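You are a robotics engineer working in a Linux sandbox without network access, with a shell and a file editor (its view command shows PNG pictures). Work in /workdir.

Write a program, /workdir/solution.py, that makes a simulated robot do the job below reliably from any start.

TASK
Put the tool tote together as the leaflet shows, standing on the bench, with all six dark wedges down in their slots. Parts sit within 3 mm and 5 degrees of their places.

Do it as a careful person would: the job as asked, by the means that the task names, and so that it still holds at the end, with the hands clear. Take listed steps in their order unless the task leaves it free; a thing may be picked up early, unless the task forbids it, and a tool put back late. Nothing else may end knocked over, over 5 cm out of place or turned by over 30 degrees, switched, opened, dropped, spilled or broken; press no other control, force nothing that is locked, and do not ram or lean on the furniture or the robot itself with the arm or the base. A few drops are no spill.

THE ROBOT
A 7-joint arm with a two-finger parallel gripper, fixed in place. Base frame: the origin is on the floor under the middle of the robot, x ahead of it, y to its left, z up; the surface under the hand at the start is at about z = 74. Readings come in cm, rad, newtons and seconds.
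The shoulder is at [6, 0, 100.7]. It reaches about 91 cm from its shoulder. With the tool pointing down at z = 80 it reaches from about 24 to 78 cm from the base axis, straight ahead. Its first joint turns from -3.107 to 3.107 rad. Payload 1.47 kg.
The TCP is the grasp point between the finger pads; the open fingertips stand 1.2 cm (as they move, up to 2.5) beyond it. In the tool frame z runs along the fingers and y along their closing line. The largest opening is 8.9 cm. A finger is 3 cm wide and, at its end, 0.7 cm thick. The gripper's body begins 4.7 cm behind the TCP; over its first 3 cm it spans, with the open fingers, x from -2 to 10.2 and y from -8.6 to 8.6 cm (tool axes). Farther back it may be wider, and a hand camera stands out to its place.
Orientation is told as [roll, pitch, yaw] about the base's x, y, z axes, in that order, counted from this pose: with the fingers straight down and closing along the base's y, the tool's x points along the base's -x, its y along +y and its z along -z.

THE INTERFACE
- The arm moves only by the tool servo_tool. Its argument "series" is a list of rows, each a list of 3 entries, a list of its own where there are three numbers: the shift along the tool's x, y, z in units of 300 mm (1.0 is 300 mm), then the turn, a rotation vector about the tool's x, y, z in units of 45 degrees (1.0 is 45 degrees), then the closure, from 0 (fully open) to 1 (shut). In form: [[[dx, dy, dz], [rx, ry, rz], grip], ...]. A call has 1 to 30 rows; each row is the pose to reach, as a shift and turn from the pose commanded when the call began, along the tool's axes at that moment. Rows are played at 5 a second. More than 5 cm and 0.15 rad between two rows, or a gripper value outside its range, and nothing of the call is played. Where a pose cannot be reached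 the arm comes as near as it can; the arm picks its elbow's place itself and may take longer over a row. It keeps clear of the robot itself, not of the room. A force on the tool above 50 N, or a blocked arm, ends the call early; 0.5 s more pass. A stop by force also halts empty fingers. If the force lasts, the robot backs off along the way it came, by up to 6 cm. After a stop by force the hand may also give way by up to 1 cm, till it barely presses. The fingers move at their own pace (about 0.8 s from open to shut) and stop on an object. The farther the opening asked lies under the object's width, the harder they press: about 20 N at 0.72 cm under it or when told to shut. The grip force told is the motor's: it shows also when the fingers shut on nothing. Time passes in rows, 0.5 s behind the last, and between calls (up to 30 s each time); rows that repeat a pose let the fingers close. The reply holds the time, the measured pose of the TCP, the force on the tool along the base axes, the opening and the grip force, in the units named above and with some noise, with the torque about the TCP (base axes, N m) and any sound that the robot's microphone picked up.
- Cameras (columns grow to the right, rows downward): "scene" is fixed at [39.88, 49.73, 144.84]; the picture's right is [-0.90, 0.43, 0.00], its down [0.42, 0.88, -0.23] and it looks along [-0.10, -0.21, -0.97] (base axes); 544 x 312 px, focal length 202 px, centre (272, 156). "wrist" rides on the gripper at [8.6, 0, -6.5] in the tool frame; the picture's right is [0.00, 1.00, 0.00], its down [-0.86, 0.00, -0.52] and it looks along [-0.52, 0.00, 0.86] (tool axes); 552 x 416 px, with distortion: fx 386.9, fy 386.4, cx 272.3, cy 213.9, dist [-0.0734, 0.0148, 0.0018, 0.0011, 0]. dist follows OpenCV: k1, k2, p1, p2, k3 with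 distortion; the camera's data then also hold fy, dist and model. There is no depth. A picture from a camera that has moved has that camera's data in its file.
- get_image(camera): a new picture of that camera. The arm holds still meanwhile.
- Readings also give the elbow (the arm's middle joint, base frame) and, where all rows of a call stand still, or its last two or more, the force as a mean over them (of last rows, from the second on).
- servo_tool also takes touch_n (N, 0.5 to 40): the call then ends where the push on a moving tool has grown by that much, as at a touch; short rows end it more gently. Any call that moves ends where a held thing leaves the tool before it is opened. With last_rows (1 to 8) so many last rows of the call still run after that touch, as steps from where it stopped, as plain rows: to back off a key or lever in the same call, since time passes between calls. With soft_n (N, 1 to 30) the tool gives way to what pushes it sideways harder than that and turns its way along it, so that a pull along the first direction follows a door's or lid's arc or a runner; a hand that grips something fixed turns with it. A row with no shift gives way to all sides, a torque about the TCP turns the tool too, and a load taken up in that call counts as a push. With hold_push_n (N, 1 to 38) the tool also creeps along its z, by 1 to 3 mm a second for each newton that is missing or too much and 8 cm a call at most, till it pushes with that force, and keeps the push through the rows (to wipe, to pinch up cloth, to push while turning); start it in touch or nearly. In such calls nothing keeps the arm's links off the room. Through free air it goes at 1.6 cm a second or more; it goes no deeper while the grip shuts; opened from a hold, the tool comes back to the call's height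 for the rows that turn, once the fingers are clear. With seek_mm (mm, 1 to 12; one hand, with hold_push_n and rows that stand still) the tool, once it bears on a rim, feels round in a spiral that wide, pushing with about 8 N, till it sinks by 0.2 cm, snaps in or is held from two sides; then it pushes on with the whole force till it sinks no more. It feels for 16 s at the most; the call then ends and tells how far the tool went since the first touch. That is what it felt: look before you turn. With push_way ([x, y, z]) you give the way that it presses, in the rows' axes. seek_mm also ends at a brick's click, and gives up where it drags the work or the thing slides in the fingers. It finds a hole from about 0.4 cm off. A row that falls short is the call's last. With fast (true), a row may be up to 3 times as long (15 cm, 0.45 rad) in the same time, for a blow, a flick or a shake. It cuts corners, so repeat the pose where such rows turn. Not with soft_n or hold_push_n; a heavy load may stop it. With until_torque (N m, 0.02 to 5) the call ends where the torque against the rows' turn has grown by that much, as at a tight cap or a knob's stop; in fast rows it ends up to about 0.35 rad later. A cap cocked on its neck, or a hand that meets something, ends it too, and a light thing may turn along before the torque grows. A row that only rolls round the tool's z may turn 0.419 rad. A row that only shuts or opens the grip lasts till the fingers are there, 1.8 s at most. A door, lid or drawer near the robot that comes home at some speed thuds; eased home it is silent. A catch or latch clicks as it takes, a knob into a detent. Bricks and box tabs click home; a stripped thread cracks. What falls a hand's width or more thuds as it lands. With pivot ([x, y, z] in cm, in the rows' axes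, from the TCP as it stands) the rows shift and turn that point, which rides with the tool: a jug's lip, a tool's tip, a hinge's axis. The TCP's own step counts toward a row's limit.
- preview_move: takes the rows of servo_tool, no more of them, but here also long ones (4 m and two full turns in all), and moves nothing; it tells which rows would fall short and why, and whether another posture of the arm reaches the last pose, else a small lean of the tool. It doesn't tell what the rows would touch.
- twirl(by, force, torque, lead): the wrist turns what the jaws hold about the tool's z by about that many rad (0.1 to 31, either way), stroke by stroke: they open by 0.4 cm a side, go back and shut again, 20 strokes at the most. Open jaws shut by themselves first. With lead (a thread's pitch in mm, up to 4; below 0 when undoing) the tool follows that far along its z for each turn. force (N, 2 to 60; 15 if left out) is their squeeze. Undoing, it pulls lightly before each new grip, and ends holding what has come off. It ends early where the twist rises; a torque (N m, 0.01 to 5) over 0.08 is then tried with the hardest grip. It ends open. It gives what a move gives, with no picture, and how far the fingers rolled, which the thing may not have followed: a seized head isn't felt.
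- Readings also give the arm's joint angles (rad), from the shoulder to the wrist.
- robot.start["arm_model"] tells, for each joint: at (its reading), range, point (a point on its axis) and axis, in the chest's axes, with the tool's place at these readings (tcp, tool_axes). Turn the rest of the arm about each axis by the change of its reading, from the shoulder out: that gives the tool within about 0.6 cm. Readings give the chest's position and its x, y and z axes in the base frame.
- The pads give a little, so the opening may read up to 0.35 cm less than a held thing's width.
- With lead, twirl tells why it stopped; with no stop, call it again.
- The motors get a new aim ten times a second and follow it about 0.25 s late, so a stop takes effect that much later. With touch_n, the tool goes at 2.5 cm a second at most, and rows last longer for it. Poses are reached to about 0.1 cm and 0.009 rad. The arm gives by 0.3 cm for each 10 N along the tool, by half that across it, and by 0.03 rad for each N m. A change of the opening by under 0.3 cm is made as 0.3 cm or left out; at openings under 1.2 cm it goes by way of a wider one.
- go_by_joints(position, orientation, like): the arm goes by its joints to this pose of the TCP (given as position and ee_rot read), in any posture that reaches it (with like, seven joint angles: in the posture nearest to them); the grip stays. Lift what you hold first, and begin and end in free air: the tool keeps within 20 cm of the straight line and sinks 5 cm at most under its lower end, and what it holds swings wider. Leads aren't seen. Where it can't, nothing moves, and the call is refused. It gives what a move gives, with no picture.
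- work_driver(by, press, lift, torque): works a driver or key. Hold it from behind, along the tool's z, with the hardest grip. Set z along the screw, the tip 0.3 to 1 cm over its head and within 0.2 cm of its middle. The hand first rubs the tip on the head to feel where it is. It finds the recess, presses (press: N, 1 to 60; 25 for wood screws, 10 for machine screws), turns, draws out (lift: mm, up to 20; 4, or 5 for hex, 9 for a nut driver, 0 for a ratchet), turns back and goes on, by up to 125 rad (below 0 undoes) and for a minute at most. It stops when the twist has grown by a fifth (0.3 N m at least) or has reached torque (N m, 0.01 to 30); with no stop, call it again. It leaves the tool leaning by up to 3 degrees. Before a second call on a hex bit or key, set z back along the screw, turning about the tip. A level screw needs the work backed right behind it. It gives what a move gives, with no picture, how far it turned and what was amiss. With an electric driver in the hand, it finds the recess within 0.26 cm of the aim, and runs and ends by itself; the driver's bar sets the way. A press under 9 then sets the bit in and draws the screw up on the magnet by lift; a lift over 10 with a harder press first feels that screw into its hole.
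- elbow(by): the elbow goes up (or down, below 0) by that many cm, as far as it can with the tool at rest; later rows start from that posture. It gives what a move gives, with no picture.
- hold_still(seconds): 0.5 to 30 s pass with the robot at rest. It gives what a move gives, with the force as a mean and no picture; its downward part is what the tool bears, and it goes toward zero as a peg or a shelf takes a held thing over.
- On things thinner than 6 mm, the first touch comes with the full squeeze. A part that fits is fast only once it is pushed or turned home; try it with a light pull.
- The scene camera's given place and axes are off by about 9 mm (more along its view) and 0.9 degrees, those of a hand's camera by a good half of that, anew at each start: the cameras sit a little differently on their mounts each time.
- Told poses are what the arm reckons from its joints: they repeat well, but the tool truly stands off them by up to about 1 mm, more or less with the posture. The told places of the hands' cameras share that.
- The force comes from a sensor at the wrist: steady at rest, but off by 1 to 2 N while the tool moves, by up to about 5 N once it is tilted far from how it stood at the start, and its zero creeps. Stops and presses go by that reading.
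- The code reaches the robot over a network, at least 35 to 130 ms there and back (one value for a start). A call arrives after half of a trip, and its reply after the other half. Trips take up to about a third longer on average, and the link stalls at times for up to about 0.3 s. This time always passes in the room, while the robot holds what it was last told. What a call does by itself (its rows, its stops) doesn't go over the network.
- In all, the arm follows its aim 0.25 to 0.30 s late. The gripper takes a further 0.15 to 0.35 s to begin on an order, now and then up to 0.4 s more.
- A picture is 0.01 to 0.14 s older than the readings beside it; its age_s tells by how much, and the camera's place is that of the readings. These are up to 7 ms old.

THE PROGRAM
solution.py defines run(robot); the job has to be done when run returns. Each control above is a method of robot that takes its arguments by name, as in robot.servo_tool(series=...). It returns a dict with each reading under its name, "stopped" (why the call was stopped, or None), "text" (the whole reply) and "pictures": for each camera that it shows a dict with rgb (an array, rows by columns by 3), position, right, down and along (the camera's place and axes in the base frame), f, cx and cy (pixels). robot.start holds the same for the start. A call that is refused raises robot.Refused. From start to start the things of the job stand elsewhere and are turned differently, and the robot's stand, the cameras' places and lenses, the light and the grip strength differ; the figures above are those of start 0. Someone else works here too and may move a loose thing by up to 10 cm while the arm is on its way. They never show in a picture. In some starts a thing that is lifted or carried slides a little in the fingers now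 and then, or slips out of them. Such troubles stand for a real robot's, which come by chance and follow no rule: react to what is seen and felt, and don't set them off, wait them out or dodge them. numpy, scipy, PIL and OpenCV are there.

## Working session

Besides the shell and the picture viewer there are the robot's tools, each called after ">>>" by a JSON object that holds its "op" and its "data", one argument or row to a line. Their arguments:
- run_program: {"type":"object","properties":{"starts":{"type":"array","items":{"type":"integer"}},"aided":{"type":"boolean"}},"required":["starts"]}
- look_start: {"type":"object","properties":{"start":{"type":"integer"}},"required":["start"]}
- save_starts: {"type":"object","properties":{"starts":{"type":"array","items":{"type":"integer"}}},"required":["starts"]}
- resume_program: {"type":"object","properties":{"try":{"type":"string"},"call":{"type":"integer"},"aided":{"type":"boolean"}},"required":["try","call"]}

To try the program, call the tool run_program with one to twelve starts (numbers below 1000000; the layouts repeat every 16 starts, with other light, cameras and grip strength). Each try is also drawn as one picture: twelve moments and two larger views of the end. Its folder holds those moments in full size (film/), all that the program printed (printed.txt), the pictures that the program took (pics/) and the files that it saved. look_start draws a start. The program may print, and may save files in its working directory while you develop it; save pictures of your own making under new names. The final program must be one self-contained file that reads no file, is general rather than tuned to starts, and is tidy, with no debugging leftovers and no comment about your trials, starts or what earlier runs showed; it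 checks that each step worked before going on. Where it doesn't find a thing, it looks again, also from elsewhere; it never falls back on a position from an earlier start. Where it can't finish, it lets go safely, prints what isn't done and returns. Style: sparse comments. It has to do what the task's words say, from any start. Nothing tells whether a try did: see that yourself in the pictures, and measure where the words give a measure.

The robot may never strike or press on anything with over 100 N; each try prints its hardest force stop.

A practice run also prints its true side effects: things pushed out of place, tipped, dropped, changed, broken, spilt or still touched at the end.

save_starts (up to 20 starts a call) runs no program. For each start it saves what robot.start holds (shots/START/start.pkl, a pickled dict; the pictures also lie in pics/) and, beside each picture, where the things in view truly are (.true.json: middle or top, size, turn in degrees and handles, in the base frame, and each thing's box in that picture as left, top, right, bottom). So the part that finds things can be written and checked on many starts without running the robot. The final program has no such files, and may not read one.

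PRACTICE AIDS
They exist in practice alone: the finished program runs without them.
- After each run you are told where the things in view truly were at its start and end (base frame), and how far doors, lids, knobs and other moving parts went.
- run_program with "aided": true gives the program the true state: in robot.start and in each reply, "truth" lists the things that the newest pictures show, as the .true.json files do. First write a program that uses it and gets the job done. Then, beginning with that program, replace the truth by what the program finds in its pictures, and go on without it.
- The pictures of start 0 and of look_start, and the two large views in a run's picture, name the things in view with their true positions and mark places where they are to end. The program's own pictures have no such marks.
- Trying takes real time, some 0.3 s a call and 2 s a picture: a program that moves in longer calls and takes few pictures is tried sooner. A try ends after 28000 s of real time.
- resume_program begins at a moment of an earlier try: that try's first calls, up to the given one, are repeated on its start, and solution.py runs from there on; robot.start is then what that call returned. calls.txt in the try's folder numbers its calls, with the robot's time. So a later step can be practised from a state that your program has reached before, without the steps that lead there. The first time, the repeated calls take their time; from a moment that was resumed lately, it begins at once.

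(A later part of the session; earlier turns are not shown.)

```bash
cd /workdir; cat src/20_vision.py
```

```text
# ---------------------------------------------------------------- vision

CAMERA = pose(Rotation.from_matrix([[0, -0.8558, -0.5172], [1, 0, 0], [0, -0.5172, 0.8558]]).as_matrix(),
              (8.63, 0, -6.41))
# Mean and spread of log(R/G), log(G/B) and log(G), counted from the bench's colour.
TONES = {
    'bench': [((0, 0, 0), (.02, .022, .2)), ((.02, .03, -.55), (.025, .035, .3))],
    'grey': [((-.035, -.12, -.2), (.04, .05, .8))],
    'paper': [((-.045, -.1, .33), (.025, .035, .15))],
    'beech': [((.14, .165, .09), (.02, .027, .16)), ((.17, .21, -.55), (.045, .06, .35))],
    'cherry': [((.28, .22, -.2), (.035, .04, .22)), ((.35, .31, -.7), (.06, .08, .45))],
    'pine': [((.02, .063, .27), (.02, .02, .14)), ((.075, .145, -.35), (.035, .05, .27)),
             ((.14, .19, -.45), (.04, .04, .2))],
    'walnut': [((.2, .06, -.87), (.03, .03, .18)), ((.22, .14, -1.2), (.06, .07, .33))],
    'deal': [((.07, .175, .2), (.025, .027, .14)), ((.16, .32, -.55), (.05, .09, .35))],
}
WIDE = (20, 16, 12, 9, 7, 5, 4, 3, 2, 2)
ON_BENCH = np.array([3, 3, 0.02, 0.0005, 0.0005, 0.5])


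def tip_reach(opening):
    return np.interp(opening, [0, 1.2, 2.7, 4.5, 6.7, 8.9], [2.45, 2.42, 2.36, 2.2, 1.8, 1.2])


def finger_blocks(opening, margin=0.0):
    y, tip, m = opening / 2, tip_reach(opening), margin
    return np.array(mirrored([box(-1.5 - m, 1.5 + m, y - m / 3, y + 0.75 + m, tip - 1.9, tip + m),
                              box(-1.5 - m, 1.5 + m, y - m / 3, y + 1.35 + m, -4.7, tip - 1.8 + m)], Y))


def sample(image, uv):
    flat = np.asarray(uv, np.float32).reshape(-1, 2)
    pad = -len(flat) % 512
    grid = np.r_[flat, np.zeros((pad, 2), np.float32)].reshape(-1, 512, 2)
    out = cv2.remap(image, grid, None, cv2.INTER_LINEAR, borderMode=cv2.BORDER_REPLICATE)
    return out.reshape(-1, *image.shape[2:])[:len(flat)].reshape(*uv.shape[:-1], *image.shape[2:])


def tone_shares(colour, burnt):
    """How well each pixel suits each tone. Where a channel is burnt out, its colour is only a lower bound."""
    like = dict.fromkeys(TONES, 0)
    for tone, modes in TONES.items():
        for mean, spread in modes:
            off = (colour - np.float32(mean)) / np.float32(spread)
            off[burnt & (off < 0)] = 0
            like[tone] += (1 + np.einsum('ijk,ijk->ij', off, off) / 4) ** -4 / np.float32(np.prod(spread) ** 0.5)
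    ground = like['bench'] + like['grey']
    rivals = 0.15 * (sum(like.values()) - ground)
    return {tone: l / (l + 0.01 + rivals + (ground - l if tone in ('bench', 'grey') else ground - 0.15 * l))
            for tone, l in like.items()}


class Camera:
    """What is learnt about a camera: how it sits on its mount and how it shows the bench."""

    def __init__(self):
        self.offset, self.bench = np.eye(4), None


class View:
    def __init__(self, picture, camera, opening=None):
        self.camera, self.opening = camera, opening
        axes = np.c_[picture['right'], picture['down'], picture['along']]
        self.told = pose(Rotation.from_matrix(axes).as_matrix(), picture['position'])
        self.tool = self.told @ inv(CAMERA)
        self.focal = np.array([picture['f'], picture.get('fy', picture['f'])])
        self.centre = np.array([picture['cx'], picture['cy']]) - 0.5
        self.dist = picture.get('dist', np.zeros(5))
        rgb = np.asarray(picture['rgb'], np.float32)
        self.size = np.array(rgb.shape[1::-1])
        self.image = cv2.GaussianBlur(rgb, (0, 0), 0.6)
        log = np.log(cv2.GaussianBlur(rgb, (0, 0), 1.0) + 4)
        self.colour = np.dstack([log[..., 0] - log[..., 1], log[..., 1] - log[..., 2], log[..., 1]])
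        self.shares = None

    @property
    def T(self):
        return self.told @ self.camera.offset

    def tone(self, name):
        if self.shares is None:
            colour = self.colour - self.camera.bench
            plain = (np.abs(colour) < [0.025, 0.03, 0.7]).all(2)
            if plain.mean() > 0.1:
                colour[..., 2] -= np.clip(np.percentile(colour[plain, 2], 60), -0.3, 0.3)
            self.shares = tone_shares(colour, self.image[..., [0, 1, 1]] > 250)
            self.shares['paper'] = cv2.morphologyEx(  # the drawings on it count as paper
                self.shares['paper'], cv2.MORPH_CLOSE, cv2.getStructuringElement(cv2.MORPH_CROSS, (91, 91)))
        return self.shares[name]

    def project(self, points):
        c = carry(inv(self.T), points)
        depth = np.maximum(c[..., 2], 1)
        x, y = c[..., 0] / depth, c[..., 1] / depth
        k1, k2, p1, p2, k3 = self.dist
        r2 = np.minimum(x * x + y * y, 2)
        gain = 1 + r2 * (k1 + r2 * (k2 + r2 * k3))
        uv = np.stack([x * gain + 2 * p1 * x * y + p2 * (r2 + 2 * x * x),
                       y * gain + p1 * (r2 + 2 * y * y) + 2 * p2 * x * y], -1) * self.focal + self.centre
        return uv, (c[..., 2] > 3) & (uv > 4).all(-1) & (uv < self.size - 5).all(-1)

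    def outline(self, blocks):
        mask = np.zeros(self.size[::-1], np.uint8)
        for block in blocks:
            if carry(inv(self.T), block)[:, 2].max() > 3:
                cv2.fillConvexPoly(mask, cv2.convexHull(self.project(block)[0].round().astype(np.int32)), 1)
        return mask

    def fingers(self):
        return [] if self.opening is None else carry(self.tool, finger_blocks(self.opening, 0.15))

    def visible(self, thing, others):
        """Indices of the edge points that this picture can show."""
        shape, T, eye = thing.shape, thing.T, self.T[:3, 3]
        index = np.nonzero(norm(carry(T, shape.edges) - eye) < shape.range)[0]
        index = index[self.project(carry(T, shape.edges[index]))[1]]
        lifted = shape.edges + 0.05 * shape.outward
        if len(index):
            index = index[~hidden(shape.normals, shape.offsets, lifted[index], carry(inv(T), eye))]
        if len(index) and self.opening is not None:
            index = index[~hidden(*planes(self.fingers()), carry(T, lifted[index]), eye)]
        ray = carry(T, shape.middle) - eye
        for other in others:
            k = np.clip((other.middle - eye) @ ray / (ray @ ray), 0, 1)
            near = norm(eye + k * ray - other.middle) < other.shape.radius + k * shape.radius + 1
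            if len(index) and near and other is not thing:
                back = inv(other.T)
                index = index[~hidden(other.shape.normals, other.shape.offsets,
                                      carry(back @ T, lifted[index]), carry(back, eye))]
        return index

    def match(self, shape, T, index, span):
        """Seeks each edge point across its edge: offset (px), weight, slope (px per cm), support, rim."""
        points, along, outward = carry(T, shape.edges[index]), *(
            v[index] @ T[:3, :3].T for v in (shape.along, shape.outward))
        rays = points - self.T[:3, 3]
        across = unit(np.cross(rays, along))
        across *= np.where((across * outward).sum(1) < 0, -1, 1)[:, None]
        rim = np.abs((unit(np.cross(across, along)) * outward).sum(1)) < shape.sharpness[index]
        uv, framed = self.project(points)
        tangent = unit(self.project(points + 0.02 * along)[0] - uv)
        normal = tangent[:, ::-1] * [1, -1]
        gain = ((self.project(points + 0.02 * across)[0] - uv) * normal).sum(1) / 0.02
        normal *= np.sign(gain)[:, None]
        steps = np.arange(-span - 2.5, span + 2.6, 0.5)
        spots = uv[:, None] + normal[:, None] * steps[:, None]
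        profile = sum(sample(self.image, spots + k * tangent[:, None]) for k in (-1.5, 0, 1.5)) / 3
        slope = norm(profile[:, 5:-3] - profile[:, 3:-5]) / np.sqrt(profile[:, 4:-4].mean(2) / 120 + 0.1)
        tone = sample(self.tone(shape.tone), spots)
        inner, outer, steps = tone[:, :-8], tone[:, 8:], steps[4:-4]
        fitting = np.where(rim[:, None], (0.15 + 0.85 * inner) * (1 - 0.6 * outer),
                           0.15 + 0.85 * np.minimum(inner, outer))
        if span > 6:  # from afar only the outline can be told from other edges
            fitting = rim[:, None] * np.clip(1.6 * inner, 0, 1) * np.clip(1 - 1.6 * outer, 0, 1)
        merit = slope / (slope + 15) * fitting * np.exp(-0.5 * (steps / (0.6 * span)) ** 2)
        merit = merit[:, 1:-1] * ((slope[:, 1:-1] > slope[:, :-2]) & (slope[:, 1:-1] >= slope[:, 2:]))
        i, j = np.arange(len(index)), merit.argmax(1) + 1
        a, b, c = slope[i, j - 1], slope[i, j], slope[i, j + 1]
        found = framed & (merit.max(1) > 0)
        offset = np.where(found, steps[j] + 0.25 * (a - c) / np.minimum(a - 2 * b + c, -1e-6), span)
        weight = found * np.clip(b / 20, 0, 1) ** 2 * np.clip(fitting[i, j] * 2.5, 0, 1)
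        support = found * np.clip((b - 3) / 7, 0, 1) * np.exp(-0.5 * (offset / 0.9) ** 2)
        support *= np.clip(0.2 + 2 * inner[i, j], 0, 1)
        shaded = outward[:, 2] < -0.4  # lower edges merge with the shadow
        weight *= np.where(shaded, 0.3, 1) / (1 + (offset / ((0.7 if span > 6 else 0.3) * span)) ** 2) ** 2
        return offset, weight, across * np.abs(gain)[:, None], support, rim & ~shaded


class Fit:
    """Draws the edges of things that move as one onto those in some pictures.

    spread holds what is known beforehand: three shifts and three turns, about the axes of the pose `about`.
    """

    def __init__(self, things, views, others, spread=ON_BENCH, about=None, spans=(6, 5, 4, 3, 2, 2), move=np.eye(4)):
        about = shift(things[0].T[:3, 3]) if about is None else about
        others = [other for other in others if other not in things]
        back, stiffness = inv(about), np.diag(np.asarray(spread, float) ** -2)
        for step, span in enumerate(spans):
            if step in (0, len(spans) - 2):
                group = [Thing(thing.shape, move @ thing.T) for thing in things]
                seen = [(view, thing, view.visible(moved, others + group))
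                        for view in views for thing, moved in zip(things, group)]
            so_far = back @ move @ about
            H, g = stiffness.copy(), -stiffness @ np.r_[so_far[:3, 3], rotvec(so_far)]
            support, rims = [np.zeros(0)], [np.zeros(0, bool)]
            for view, thing, index in seen:
                if len(index) > 3:
                    offset, weight, slope, good, rim = view.match(thing.shape, move @ thing.T, index, span)
                    slope = slope @ about[:3, :3]
                    J = np.c_[slope, np.cross(carry(back @ move @ thing.T, thing.shape.edges[index]), slope)]
                    H += J.T @ (J * weight[:, None])
                    g += J.T @ (weight * offset)
                    support.append(good)
                    rims.append(rim)
            change = np.linalg.solve(H, g)
            move = rigid(about @ shift(change[:3]) @ spin(change[3:]) @ back @ move)
        support, rims = np.concatenate(support), np.concatenate(rims)
        self.move, self.T = move, rigid(move @ things[0].T)
        self.count, self.total = rims.sum(), support.sum()
        self.score = support[rims].sum() / (self.count + 3)
        self.merit = self.total * self.score


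def bench_colour(colours):
    """The commonest warm colour among these."""
    colours = colours[(colours[:, 0] > -0.05) & (colours[:, 1] > 0.02)]
    colours = colours[::max(1, len(colours) // 1500)] / [0.015, 0.02, 0.25]
    near = norm(colours[:, None] - colours) < 1.5
    return np.float32(np.median(colours[near[near.sum(1).argmax()]], 0) * [0.015, 0.02, 0.25])


def calibrate(camera, things, views, spans):
    """Fits the camera's offset together with the things' places. Returns how far the bench's height moved."""
    rise = 0.0
    for span in spans:
        n = 7 + 3 * len(things)
        H, g = np.diag(np.r_[[4.0] * 3, [1e4] * 3, 4.0, np.ones(n - 7)]), np.zeros(n)
        for view, (k, thing) in itertools.product(views, enumerate(things)):
            index = view.visible(thing, things)
            if len(index) < 10:
                continue
            offset, weight, slope, _, _ = view.match(thing.shape, thing.T, index, span)
            points = carry(thing.T, thing.shape.edges[index])
            local = slope @ view.T[:3, :3]
            J = np.zeros((len(index), n))
            J[:, :7] = np.c_[-local, -np.cross(carry(inv(view.T), points), local), slope[:, 2]]
            J[:, 7 + 3 * k:10 + 3 * k] = np.c_[slope[:, :2], np.cross(points - thing.T[:3, 3], slope)[:, 2]]
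            H += J.T @ (J * weight[:, None])
            g += J.T @ (weight * offset)
        change = np.linalg.solve(H, g)
        camera.offset = camera.offset @ shift(change[:3]) @ spin(change[3:6])
        for thing, (x, y, turn) in zip(things, change[7:].reshape(-1, 3)):
            thing.T = shift(x, y, change[6]) @ spin_about(thing.T[:3, 3], turn * Z) @ thing.T
        rise += change[6]
    return rise


def floor_grid(low, high, cell):
    return np.stack(np.meshgrid(*(np.arange(a, b, cell) for a, b in zip(low, high))), -1)


def at_height(grid, z):
    return np.concatenate([grid, np.full((*grid.shape[:-1], 1), z)], -1)


def same_both_ways(shape, T):
    return any(abs(rotvec(T @ twin @ inv(T))[2]) > 3 for twin in shape.twins)


def template_peaks(shape, rest, evidence, grid, allowed, count):
    """Allowed places on the grid where slices of the resting shape agree with evidence(height)."""
    cell = grid[0, 1, 0] - grid[0, 0, 0]
    hull = carry(rest, shape.hull)
    top, reach = hull[:, 2].max(), norm(hull[:, :2]).max()
    half = int((reach + 1.5) / cell) + 1
    patch = floor_grid([-half * cell] * 2, [(half + 0.5) * cell] * 2, cell / 2)[:4 * half + 1, :4 * half + 1]
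    layers = []
    for z in [0.5, 3] if shape is LEAFLET else [top - 0.1, 0.55 * top, 0.2 * top][:3 if top > 2 else 1]:
        solid = shape.inside(carry(inv(rest), at_height(patch, z))).astype(np.float32)
        ring = cv2.dilate(solid, np.ones((2 * int(2 / cell) + 1,) * 2)) - cv2.dilate(solid, np.ones((3, 3)))
        if shape is LEAFLET:
            solid, ring = (part * (patch[..., 1] < 0.6 * z - 7) for part in (solid, ring))
        kernel = solid / solid.sum() - (0.3 if layers else 1 if shape is LEAFLET else 0.7) * ring / ring.sum()
        layers.append((kernel * (0.5 if layers else 1), evidence(z)))
    halves = same_both_ways(shape, rest) or (shape is not LEAFLET and top > 5)
    turns = np.arange(0, np.pi if halves else 2 * np.pi, min(0.26, 1.0 / reach))
    best, best_turn = np.full(grid.shape[:2], -9, np.float32), np.zeros(grid.shape[:2])
    for turn in turns:
        warp = cv2.getRotationMatrix2D((2 * half, 2 * half), -np.degrees(turn), 1)
        score = 0
        for kernel, layer in layers:
            turned = cv2.blur(cv2.warpAffine(kernel, warp, kernel.shape), (3, 3))[::2, ::2] * 4
            score = score + cv2.filter2D(layer, -1, turned, borderType=cv2.BORDER_CONSTANT)
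        best_turn[score > best] = turn
        best = np.maximum(best, score)
    best *= allowed * 2 / (len(layers) + 1)
    peaks = []
    for _ in range(count):
        cell_index = np.unravel_index(best.argmax(), best.shape)
        peaks.append((best[cell_index], shift(*grid[cell_index], 0) @ spin(best_turn[cell_index] * Z) @ rest))
        best[norm(grid - grid[cell_index]) < max(1.5, 0.4 * reach)] = -9
    return peaks


def evidence_for(shape, views, others, grid, level):
    """How far the pictures agree that the shape's colour is at some height over the grid."""
    maps = []
    for view in views:
        free = 1 - view.outline(view.fingers()).astype(np.float32)
        for other in others:
            covered = cv2.dilate(view.outline(carry(other.T, other.shape.blocks)), np.ones((5, 5)))
            free *= 1 - covered * (1 if other.shape is LEAFLET else np.minimum(1, 3 * view.tone(other.shape.tone)))
        maps.append(np.dstack([free * view.tone(shape.tone), free]))

    def evidence(z):
        total = np.zeros((*grid.shape[:2], 2))
        for view, both in zip(views, maps):
            uv, framed = view.project(at_height(grid, level + z))
            total = total + sample(both, uv) * framed[..., None]
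        return (total[..., 0] / (total[..., 1] + 0.4)).astype(np.float32)

    return evidence


def turned_round(shape, T):
    return spin_about(carry(T, shape.middle), np.pi * Z) @ T


def best_facing(shape, fit, views, others):
    """Some things look much the same both ways round: takes the way that shows more of their edges."""
    if shape is LEAFLET or same_both_ways(shape, fit.T):
        return fit
    spans = (3, 2, 2) if fit.score > 0.7 else WIDE
    other_way = Fit([Thing(shape, turned_round(shape, fit.T))], views, others, spans=spans)
    return max(fit, other_way, key=lambda f: f.total)


def overlap(shape, T, other):
    return other.shape.inside(carry(inv(other.T) @ T, shape.skin)).mean()


def tumbled_poses(shape, views, others, spot, radius, count=5):
    """Poses at any height and any way up in which the shape fills a space that has its colour in the pictures."""
    cell, reach, dice = 0.25 if shape is WEDGE else 0.4, radius + shape.radius, np.random.default_rng(0)
    grid = floor_grid(spot[:2] - reach, spot[:2] + reach, cell)
    evidence = evidence_for(shape, views, others, grid, spot[2])
    space = np.pad(np.array([evidence((k + 0.5) * cell).T for k in range(int(22 / cell))]).transpose(1, 2, 0) ** 3, 1)
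    origin = np.r_[grid[0, 0] - cell, spot[2] - cell / 2]
    cells = np.argwhere(space > 0.1)
    for other in others:
        near = cells[norm(origin + cells * cell - other.middle) < other.shape.radius]
        space[tuple(near[other.shape.inside(carry(inv(other.T), origin + near * cell))].T)] = 0
    cells = np.argwhere(space >= 0.5 * space.max())
    points = 0.95 * (dice.permutation(shape.skin)[:60] - shape.middle)

    def filled(middles, turns):
        index = ((middles[:, None] + points @ turns.transpose(0, 2, 1) - origin) / cell).round().astype(int)
        return space[tuple(np.clip(index, 0, np.array(space.shape) - 1).T)].mean(0)

    middles, turns = origin + dice.choice(cells, 20000) * cell, Rotation.random(20000, dice).as_matrix()
    scores = filled(middles, turns)
    for step in np.geomspace(1.2, 0.1, 80):
        keep = np.argsort(-scores)[:400]
        middles, turns, scores = middles[keep], turns[keep], scores[keep]
        sways = dice.normal(0, step, (400, 3)) / np.maximum(1, norm(np.cross(points[:, None], np.eye(3))).max(0))
        moved = middles + dice.normal(0, step / 2, (400, 3)), turns @ Rotation.from_rotvec(sways).as_matrix()
        better = filled(*moved) > scores
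        middles[better], turns[better] = moved[0][better], moved[1][better]
        scores = filled(middles, turns)
    found = []
    for k in np.argsort(-scores):
        T = pose(turns[k], middles[k]) @ shift(-shape.middle)
        if len(found) < count and all(norm(carry(T @ twin, shape.hull) - carry(other, shape.hull)).max() > 1
                                      for other in found for twin in shape.twins):
            found.append(T)
    return found


def search(shape, views, others, spot, radius, rests):
    """Fits of the shape where it may rest within radius of a spot and at its height, best first."""
    reach = radius + min(shape.radius + 2, 24)
    grid = floor_grid(spot[:2] - reach, spot[:2] + reach, 0.3 if shape is WEDGE else 0.8 if shape is LEAFLET else 0.4)
    evidence = functools.lru_cache(None)(evidence_for(shape, views, others, grid, spot[2]))
    allowed, fits = norm(grid - spot[:2]) < radius, []
    count = 12 if len(rests) == 1 else 3
    peaks = [peak for rest in rests for peak in template_peaks(shape, rest, evidence, grid, allowed, count)]
    for merit, T in sorted(peaks, key=lambda peak: -peak[0]):
        if merit > 0.12:
            fit = best_facing(shape, Fit([Thing(shape, shift(spot[2] * Z) @ T)], views, others, spans=WIDE), views, others)
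            if fit.count > 20 and all(overlap(shape, fit.T, other) < 0.1 for other in others):
                fits.append(fit)
                if fit.score > 0.8 and len(rests) == 1:
                    break
    return sorted(fits, key=lambda f: -f.score)
```

```bash
cd /workdir; cat src/40_bench.py src/45_lookout.py
```

```text
# ---------------------------------------------------------------- the bench

class Bench:
    """Knows what stands where, and how to get about and look without touching it."""

    def __init__(self, robot):
        self.arm = Arm(robot)
        self.things, self.level, self.floor = [], 74.0, 0.0
        self.bottom = self.outline = self.ahead = self.visited = self.fence = None
        self.held = self.hold = self.first_hold = self.width = None

    def of(self, shape):
        return [thing for thing in self.things if thing.shape is shape]

    def set_outline(self, points, ahead):
        """The bench reaches at least as far as these points."""
        self.outline = points[ConvexHull(points[:, :2]).vertices, :2]
        self.ahead, self.visited = ahead[:2], self.arm.shoulder[None, :2]
        self.widen_fence(points)

    def widen_fence(self, points):
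        """The hand keeps off the rack on the right and the wall behind, by staying near where things have stood."""
        left, rays = self.ahead[::-1] * [-1, 1], unit(points - self.arm.shoulder)[:, :2]
        k = np.arctan2(rays @ left, rays @ self.ahead).argmin()
        self.visited = np.r_[self.visited, points[:, :2], points[:, :2] + 20 * left, [points[k, :2] + 18 * rays[k]]]
        self.fence = ConvexHull(self.visited).equations

    def beyond_fence(self, points):
        return (points[..., :2] @ self.fence[:, :2].T + self.fence[:, 2]).max(-1)

    def room(self, T, opening, most=2.0):
        """The least gap round the hand at T and what it holds."""
        points = carry(T, np.concatenate([solid.hull for solid in hand(opening)]))
        least = min(points[:, 2].min() - self.level - self.floor, 11.5 - self.beyond_fence(points).max(), most)
        if self.held:
            least = min(least, carry(T @ self.hold, self.held.shape.hull)[:, 2].min() - self.level + 0.6)
        for thing in self.things:
            if thing is not self.held:
                there = inv(T) @ thing.T
                least = min(least, hand_gap(thing.shape, there, opening, most))
                if self.held:
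                    least = min(least, self.held.shape.gap(thing.shape, inv(self.hold) @ there, most))
        return least

    def raised(self, T, z, opening, tight):
        """A pose about over T at this height with a clear way between the two, and its joint angles."""
        inward, rise = unit((self.arm.shoulder - T[:3, 3]) * [1, 1, 0]), max(0, z - T[2, 3])
        back = -T[:3, 2] * [1, 1, 0] * min(rise, 8) / max(0.5, -T[2, 2])
        for lean in 0, back, 5 * np.cross(Z, inward), 5 * np.cross(inward, Z):
            options = np.array([shift(k * inward + lean + rise * Z) @ T for k in (0, 1, 2, 4, 7, 11, 16, -5, -10)])
            q, reached = self.arm.solve(options)
            top = options[reached.argmax()]
            if reached.any() and all(self.room(P, opening, 0.7) > tight for P in line(T, top, 1.5)):
                return top, q[reached.argmax()]

    def route(self, goal, opening):
        """The lowest clear way, in two parts: up and across by the joints, then down."""
        here = self.arm.T
        tight = min(self.room(here, opening), self.room(goal, opening), 0.7) - 0.15
        D = inv(here) @ goal
        if norm(D[:3, 3]) < 5 and norm(rotvec(D)) < 0.3:
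            if all(self.room(T, opening, 0.7) > tight for T in line(here, goal)):
                return [], line(here, goal)
        for start in self.ways_out(opening, tight):
            for z in min(here[2, 3], goal[2, 3]) + np.array([0, 1.5, 3, 5, 7, 10, 13, 16, 20, 24, 29, 35]):
                tops = self.raised(start, z, opening, tight), self.raised(goal, z, opening, tight)
                if None in tops:
                    continue
                (A, qa), (B, qb) = tops
                across = self.arm.between(qa, qb)[1:-1] + [B]
                if all(self.room(T, opening, 1.3) > 1.2 for T in across[::-1]):
                    out = [] if start is here else line(here, start, 0.5)
                    return out + line(start, A, 1.5) + [A] + across + [B], line(B, goal, 1.5)
        raise Trouble('no clear way')

    def ways_out(self, opening, tight):
        """Where the hand may begin to rise: where it is, or after a small step out from under something."""
        here = self.arm.T
        yield here
        steps = [size * np.r_[np.cos(turn), np.sin(turn), 0.1] for size in (1.5, 4, 8) for turn in np.arange(8) * np.pi / 4]
        starts = (shift(step) @ here for step in [-4 * here[:3, 2], *steps])
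        yield from itertools.islice((
            start for start in starts if self.arm.solve(start)[1][0]
            and all(self.room(T, opening, 0.7) > tight for T in line(here, start, 0.5))
            and self.raised(start, self.level + 24, opening, tight)), 2)

    def go(self, poses, opening=None, **options):
        """Follows the poses, minding that what is held stays in the fingers."""
        done = self.arm.follow(poses, opening, **options)
        if self.held:
            self.held.T = self.arm.T @ self.hold
            if not done:
                self.arm.force()
            if self.arm.opening < self.width - 0.55:
                thing, self.held = self.held, None
                thing.lost = True
                raise Trouble(f'the {thing.shape.name} slipped out')
        return done

    def travel(self, goal, opening=None):
        arm = self.arm
        if not self.held and abs(arm.joints[2]) > 0.35 and self.room(arm.T, arm.opening, 4) > 3.5:
            arm.by_joints(arm.T)
        across, down = self.route(goal, max(arm.opening, opening or 0))
        if self.floor:
            across, down = across + down, []
        if not self.go(across, opening) or not self.go(down, opening, touch_n=12):
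            self.go(line(arm.T, shift(2 * Z) @ arm.T))
            raise Trouble('stopped on the way')
        if norm(arm.measured[:3, 3] - goal[:3, 3]) > 0.2:
            arm.T = arm.measured

    def viewpoint(self, target, distance, azimuth, slant=0.55):
        """A free tool pose from which the camera looks at the target, about as asked."""
        asked = np.array(list(itertools.product(np.arange(-7, 9) * np.pi / 8, (0.1, 0.32, 0.55, 0.8), (1, 1.2, 1.5))))
        asked = asked[np.argsort(np.abs(asked[:, 0]) + 2 * np.abs(asked[:, 1] - slant) + 2 * asked[:, 2])]
        poses = np.array([shift(target) @ spin((azimuth + turn) * Z) @ DOWN @ spin((tilt - 0.544) * -Y)
                          @ pose(CAMERA[:3, :3]) @ shift(0, 0, -distance * far) @ inv(CAMERA)
                          for turn, tilt, far in asked])
        for T in poses[self.arm.solve(poses)[1]]:
            eye = (T @ CAMERA)[:3, 3]
            spots = target + np.outer(np.linspace(0.2, 1, 40), eye - target)
            if self.room(T, FULL) > 1.5 and all(
                    t.lost or t is self.held or t.shape.distance(carry(inv(t.T), spots)).min() > 0.3
                    for t in self.things):
                return T

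    def view(self, target, distance, azimuth, slant=0.55):
        T = self.viewpoint(np.asarray(target, float), distance, azimuth, slant)
        if T is None:
            return []
        self.travel(T, FULL)
        return [self.arm.picture()]

# ---------------------------------------------------------------- finding things

STOCK = {BOTTOM: 1, LEAFLET: 1, END: 2, SIDE: 2, STAND: 1, HANDLE: 1, DIVIDER: 2, WEDGE: 6}
# Spots to look at (ahead of the bottom and to its left), with the view's azimuth and slant.
FIRST_TOUR = [(12, -12, -0.8, 0.8), (12, -36, -1.0, 0.55), (-2, -40, -1.9, 0.1), (-10, -26, -2.4, 0.32),
              (0, 0, -1.9, 0.55), (-8, 0, 3.1, 0.1), (0, 0, 1.9, 0.55), (-12, 28, 2.4, 0.32), (0, 34, 1.6, 0.1),
              (10, 28, 1.0, 0.55), (10, 10, 0.8, 0.8)]
SECOND_TOUR = [(-22, 30, 2.4, 0.55), (-24, -5, 3.1, 0.32), (-14, -45, -1.9, 0.55), (5, -52, -1.2, 0.55)]
THIRD_TOUR = [(24, -30, -0.6, 0.55), (22, 0, 0.4, 0.32), (20, 25, 0.8, 0.55), (-5, 42, 1.6, 0.55), (0, 0, 2.4, 0.1)]

# How far things may be from where they are thought to be: three shifts and three turns.
AT_REST = np.array([0.1, 0.1, 0.005, 0.0003, 0.0003, 0.02])
AS_A_WHOLE = np.array([0.3, 0.3, 0.03, 0.0007, 0.0007, 0.03])
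IN_PLAY = np.array([0.02, 0.02, 0.002, 0.0002, 0.001, 0.003])
IN_HAND = np.array([0.05, 0.02, 0.03, 0.003, 0.005, 0.003])
SLID = np.array([1.5, 0.02, 1.5, 0.003, 0.4, 0.003])
ANYHOW = np.array([0.3, 0.3, 0.3, 0.05, 0.05, 0.05])
NEAR = (6, 6, 5, 4, 3, 2, 2)


def levelled(T, z):
    return shift(*T[:2, 3], z) @ spin(heading(T[:3, 0]) * Z)


def between_pads(hold, before):
    """The new hold, freed of those changes that the pads do not allow."""
    off = hold @ inv(before)
    return shift(off[:3, 3] * [1, 0, 1]) @ spin(rotvec(off) * Y) @ before


def best_of(fits):
    return max(fits, key=lambda fit: fit.merit)


class Lookout(Bench):
    """Finds the things on the bench and keeps track of them."""

    def rough_bottom(self):
        view = View(self.arm.robot.get_image(camera='scene')['pictures']['scene'], Camera())
        grid = floor_grid((15, -60), (90, 80), 0.7)
        uv, framed = view.project(at_height(grid, self.level))
        near = np.abs(norm(grid - self.arm.shoulder[:2]) - 54) < 26
        view.camera.bench = bench_colour(sample(view.colour, uv)[framed & near])
        evidence = evidence_for(BOTTOM, [view], [], grid, self.level)
        T = template_peaks(BOTTOM, BOTTOM.rests[0], evidence, grid, near, 1)[0][1]
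        return self.facing(shift(0, 0, self.level) @ T)

    def facing(self, T):
        """The bottom's pose, turned so that x points away from the robot."""
        away = T[:2, 1] @ (T[:3, 3] - self.arm.shoulder)[:2] > 0
        return T @ spin((QUARTER if away else -QUARTER) * Z)

    def tour(self, frame, stops):
        return [view for u, v, azimuth, slant in stops
                for view in self.view(carry(frame, [u, v, 0]), 42, heading(frame[:, 0]) + azimuth, slant)]

    def find_bottom(self, frame, views):
        grid = carry(frame, at_height(floor_grid((-15, -30), (15, 30), 1.0), 0))
        colours = [sample(view.colour, uv)[framed] for view in views for uv, framed in [view.project(grid)]]
        self.arm.camera.bench = bench_colour(np.concatenate(colours))
        for fit in search(BOTTOM, views, [], frame[:3, 3], 35, BOTTOM.rests):
            bottom = Thing(BOTTOM, fit.T)
            self.arm.camera.offset = np.eye(4)
            rise = calibrate(self.arm.camera, [bottom], views, WIDE)
            if Fit([bottom], views, [], spans=(2, 2)).score > 0.55:
                self.level += rise
                return bottom
        self.arm.camera.offset = np.eye(4)

    def hunt(self, shape, views, find):
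        """The pose of one more thing of this shape among the fits that find(views) gives, or None.

        Doubtful finds get a closer look.
        """
        for k in range(4):
            fits = find(views)
            if shape is LEAFLET:
                ahead = unit(self.bottom.middle - self.arm.shoulder)
                return next((fit.T for fit in fits if fit.score > 0.25 and fit.T[:3, 1] @ ahead > 0.4), None)
            top = max((fit.score for fit in fits), default=0)
            if top < (0.35 if k < 3 else 0.55):
                return None
            fit = best_of(fit for fit in fits if fit.score > top - 0.08)
            if k == 3 or (fit.score > 0.72 and fit.count > 8 * shape.radius + 40):
                return fit.T
            middle = carry(fit.T, shape.middle)
            views += self.view(middle, 36, heading(middle - self.arm.shoulder) + (1.6, -1.6, 0)[k], 0.2)

    def take_stock(self, frame, views, any_way_up):
        for shape, number in STOCK.items():
            spot, radius = ((26, 0, 0), 22) if shape is LEAFLET else ((0, -5, 0), 62)
            while len(self.of(shape)) < number:
                rests = shape.rests if any_way_up else shape.rests[:1]
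                T = self.hunt(shape, views, lambda views: search(shape, views, self.things, carry(frame, spot), radius, rests))
                if T is None:
                    break
                self.things.append(Thing(shape, T))
        return len(self.things) == sum(STOCK.values())

    def survey(self):
        arm, bottom, views = self.arm, None, []
        self.floor = 27
        arm.move(shift(0, 0, max(0, self.level + 33 - arm.T[2, 3])) @ arm.T, 2)
        for _ in range(3):
            frame = self.rough_bottom()
            outward = unit((frame[:3, 3] - arm.shoulder) * [1, 1, 0])
            arm.by_joints(shift(*(arm.shoulder + 42 * outward)[:2], self.level + 35)
                          @ spin((heading(outward) - 0.9) * Z) @ DOWN)
            self.set_outline(carry(frame, box(-14, 14, -30, 28, 0, 0)), frame[:, 0])
            views += self.tour(frame, FIRST_TOUR)
            bottom = self.find_bottom(frame, views)
            if bottom:
                break
        else:
            raise Trouble('the bottom is not to be seen')
        self.bottom, self.things = bottom, [bottom]
        frame = self.facing(bottom.T)
        for later, stops in enumerate(([], SECOND_TOUR, THIRD_TOUR)):
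            views += self.tour(frame, stops)
            if self.take_stock(frame, views, later == 2):
                break
        parts = [thing for thing in self.things if thing.shape is not LEAFLET]
        self.level += calibrate(arm.camera, parts, views, (4, 3, 2, 2))
        self.set_outline(self.corners(), frame[:, 0])
        self.floor = 0

    def corners(self):
        return np.concatenate([thing.corners for thing in self.things])

    def find_missing(self):
        frame, self.floor = self.facing(self.bottom.T), 18
        views = self.tour(frame, THIRD_TOUR + SECOND_TOUR[::-1] + FIRST_TOUR)
        self.take_stock(frame, views, False) or self.take_stock(frame, views, True)
        self.widen_fence(self.corners())
        self.floor = 0

    def tote(self):
        return [thing for thing in self.things if thing.seat or thing is self.bottom]

    def move_tote(self, move):
        for thing in self.tote():
            thing.T = rigid(move @ thing.T)

    def refit(self, things, view, close, far, about=None):
        """Fits things near where they were, and farther off if they are not seen there."""
        fit = Fit(things, [view], self.things, close, about, NEAR)
        if fit.score < 0.65 and fit.count > 8:
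            wide = Fit(things, [view], self.things, far, about, WIDE)
            if wide.score > max(fit.score + 0.12, 0.5) and wide.total > 1.1 * fit.total:
                return wide
        return fit

    def track_held(self, view):
        """Follows the held thing, which may have slid between the pads."""
        thing, pads = self.held, view.tool @ shift(0, 0, 1.5)
        thing.T = view.tool @ self.first_hold
        fit, *slid = (Fit([thing], [view], self.things, spread, pads, spans)
                      for spread, spans in ((IN_HAND, NEAR), (np.maximum(IN_HAND, SLID / 5), NEAR), (SLID, WIDE)))
        if max(other.score for other in [fit, *slid]) < 0.5:
            slid += [Fit([thing], [view], self.things, SLID, pads, WIDE, pads @ shift(x, 0, z) @ spin(turn * Y) @ inv(pads))
                     for x, z, turn in itertools.product((0, -0.7, 0.7), (0, 0.9), (0, -0.15, 0.15, -0.35, 0.35))]
        slid = best_of(slid)
        if slid.score > max(fit.score + 0.1, 0.5) and slid.total > 1.15 * fit.total:
            fit, self.first_hold = slid, between_pads(inv(view.tool) @ slid.T, self.first_hold)
        if fit.score > 0.35:
            self.hold = inv(view.tool) @ fit.T
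            if norm(carry(fit.T, thing.shape.hull) - thing.corners).max() > 0.25:
                self.first_hold = between_pads(self.hold, self.first_hold)
        thing.T = view.tool @ self.hold

    def lean_ends(self, angle):
        for end in self.tote():
            if end.shape is END:
                upright = levelled(end.T, self.bottom.T[2, 3])
                end.T = spin_about(upright[:3, 3], angle * self.bottom.T[:3, 1]) @ upright

    def track_tote(self, view):
        """Follows the tote as a whole, then each part in its play. The bar can make the ends lean."""
        bottom, fits = self.bottom, {}
        self.move_tote(levelled(bottom.T, self.level) @ inv(bottom.T))
        for lean in (0, 0.022, -0.022, 0.045, -0.045) if len(self.tote()) > 10 else (0,):
            self.lean_ends(lean)
            fits[lean] = self.refit(self.tote(), view, AS_A_WHOLE, ON_BENCH)
            if fits[0].score > 0.75 or fits[0].count < 50:
                break
        lean = max(fits, key=lambda lean: fits[lean].merit)
        fit = fits[lean]
        self.lean_ends(lean)
        if fit.count > 50 and fit.score > 0.45:
            self.move_tote(fit.move)
            for thing in self.tote():
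                fit = Fit([thing], [view], self.things, IN_PLAY, thing.T, (4, 3, 2, 2))
                if fit.count > 25 and fit.score > 0.5:
                    thing.T = fit.T
        elif fit.count > 150 and fit.score < 0.35:
            bottom.lost = True

    def look(self):
        """Takes a picture and brings all that it shows up to date."""
        view = self.arm.picture()
        if self.held:
            self.track_held(view)
        self.track_tote(view)
        for thing in self.things:
            if thing not in [self.held, *self.tote()] and thing.shape is not LEAFLET and not thing.lost:
                aloft = thing.corners[:, 2].min() > self.level + 1
                fit = self.refit([thing], view, *((ANYHOW / 5, ANYHOW) if aloft else (AT_REST, ON_BENCH)))
                if fit.count > 15 and fit.score > 0.6:
                    thing.T = fit.T
                elif fit.count > 25 + 3 * thing.shape.radius and fit.score < 0.3:
                    thing.lost = True
        return view

    def candidates(self, shape, guesses, spot, radius, views):
        """Fits of the shape at some guessed poses, on the bench round a spot, and failing these, anywhere near it."""
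        others = [other for other in self.things if not other.lost]

        def fitted(poses):
            fits = (Fit([Thing(shape, T)], views, others, ANYHOW, shift(carry(T, shape.middle)), WIDE) for T in poses)
            return [fit for fit in fits if fit.count > 20 and carry(fit.T, shape.hull)[:, 2].min() > self.level - 0.3
                    and all(overlap(shape, fit.T, other) < 0.25 for other in others)]

        fits = search(shape, views, others, spot, radius, shape.rests) + fitted(guesses)
        if shape is not BOTTOM and radius < 30 and all(fit.score < 0.75 for fit in fits):
            poses = tumbled_poses(shape, views, others, spot, min(radius, 18))
            flips = [spin_about(shape.middle, np.pi * axis) for axis in (X, Y, Z) if len(shape.twins) < 4]
            fits += fitted(poses + [T @ flip for T in poses[:1] for flip in flips])
        return fits

    def find_again(self, thing, guesses):
        spot, views = np.r_[thing.middle[:2], self.level], []
        azimuth, frame = heading(spot - self.arm.shoulder), self.facing(self.bottom.T)
        guesses = [T for T in guesses if norm(T[:3, 3] - spot) < 25]
        if thing.corners[:, 2].min() > self.level + 0.3:
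            guesses.append(thing.T)
        self.floor = 18 if thing.shape in (END, BOTTOM) else 7
        try:
            for radius, turns in ((15, (1.5, -1.5, 0)), (28, (2.4, -2.4, 0.7)), (70, ())):
                for turn in turns:
                    views += self.view(spot + 2 * Z, 34 if radius < 20 else 44, azimuth + turn, 0.45)
                if not turns:
                    views += self.tour(frame, FIRST_TOUR + SECOND_TOUR)
                T = self.hunt(thing.shape, views, functools.partial(self.candidates, thing.shape, guesses, spot, radius))
                if T is not None:
                    break
            else:
                raise Trouble(f'a {thing.shape.name} is not to be seen')
        finally:
            self.floor = 0
        if thing is self.bottom:
            self.move_tote(max((T @ twin @ inv(thing.T) for twin in BOTTOM.twins), key=np.trace))
        else:
            thing.T = T
        thing.lost = False
        self.widen_fence(thing.corners)
```

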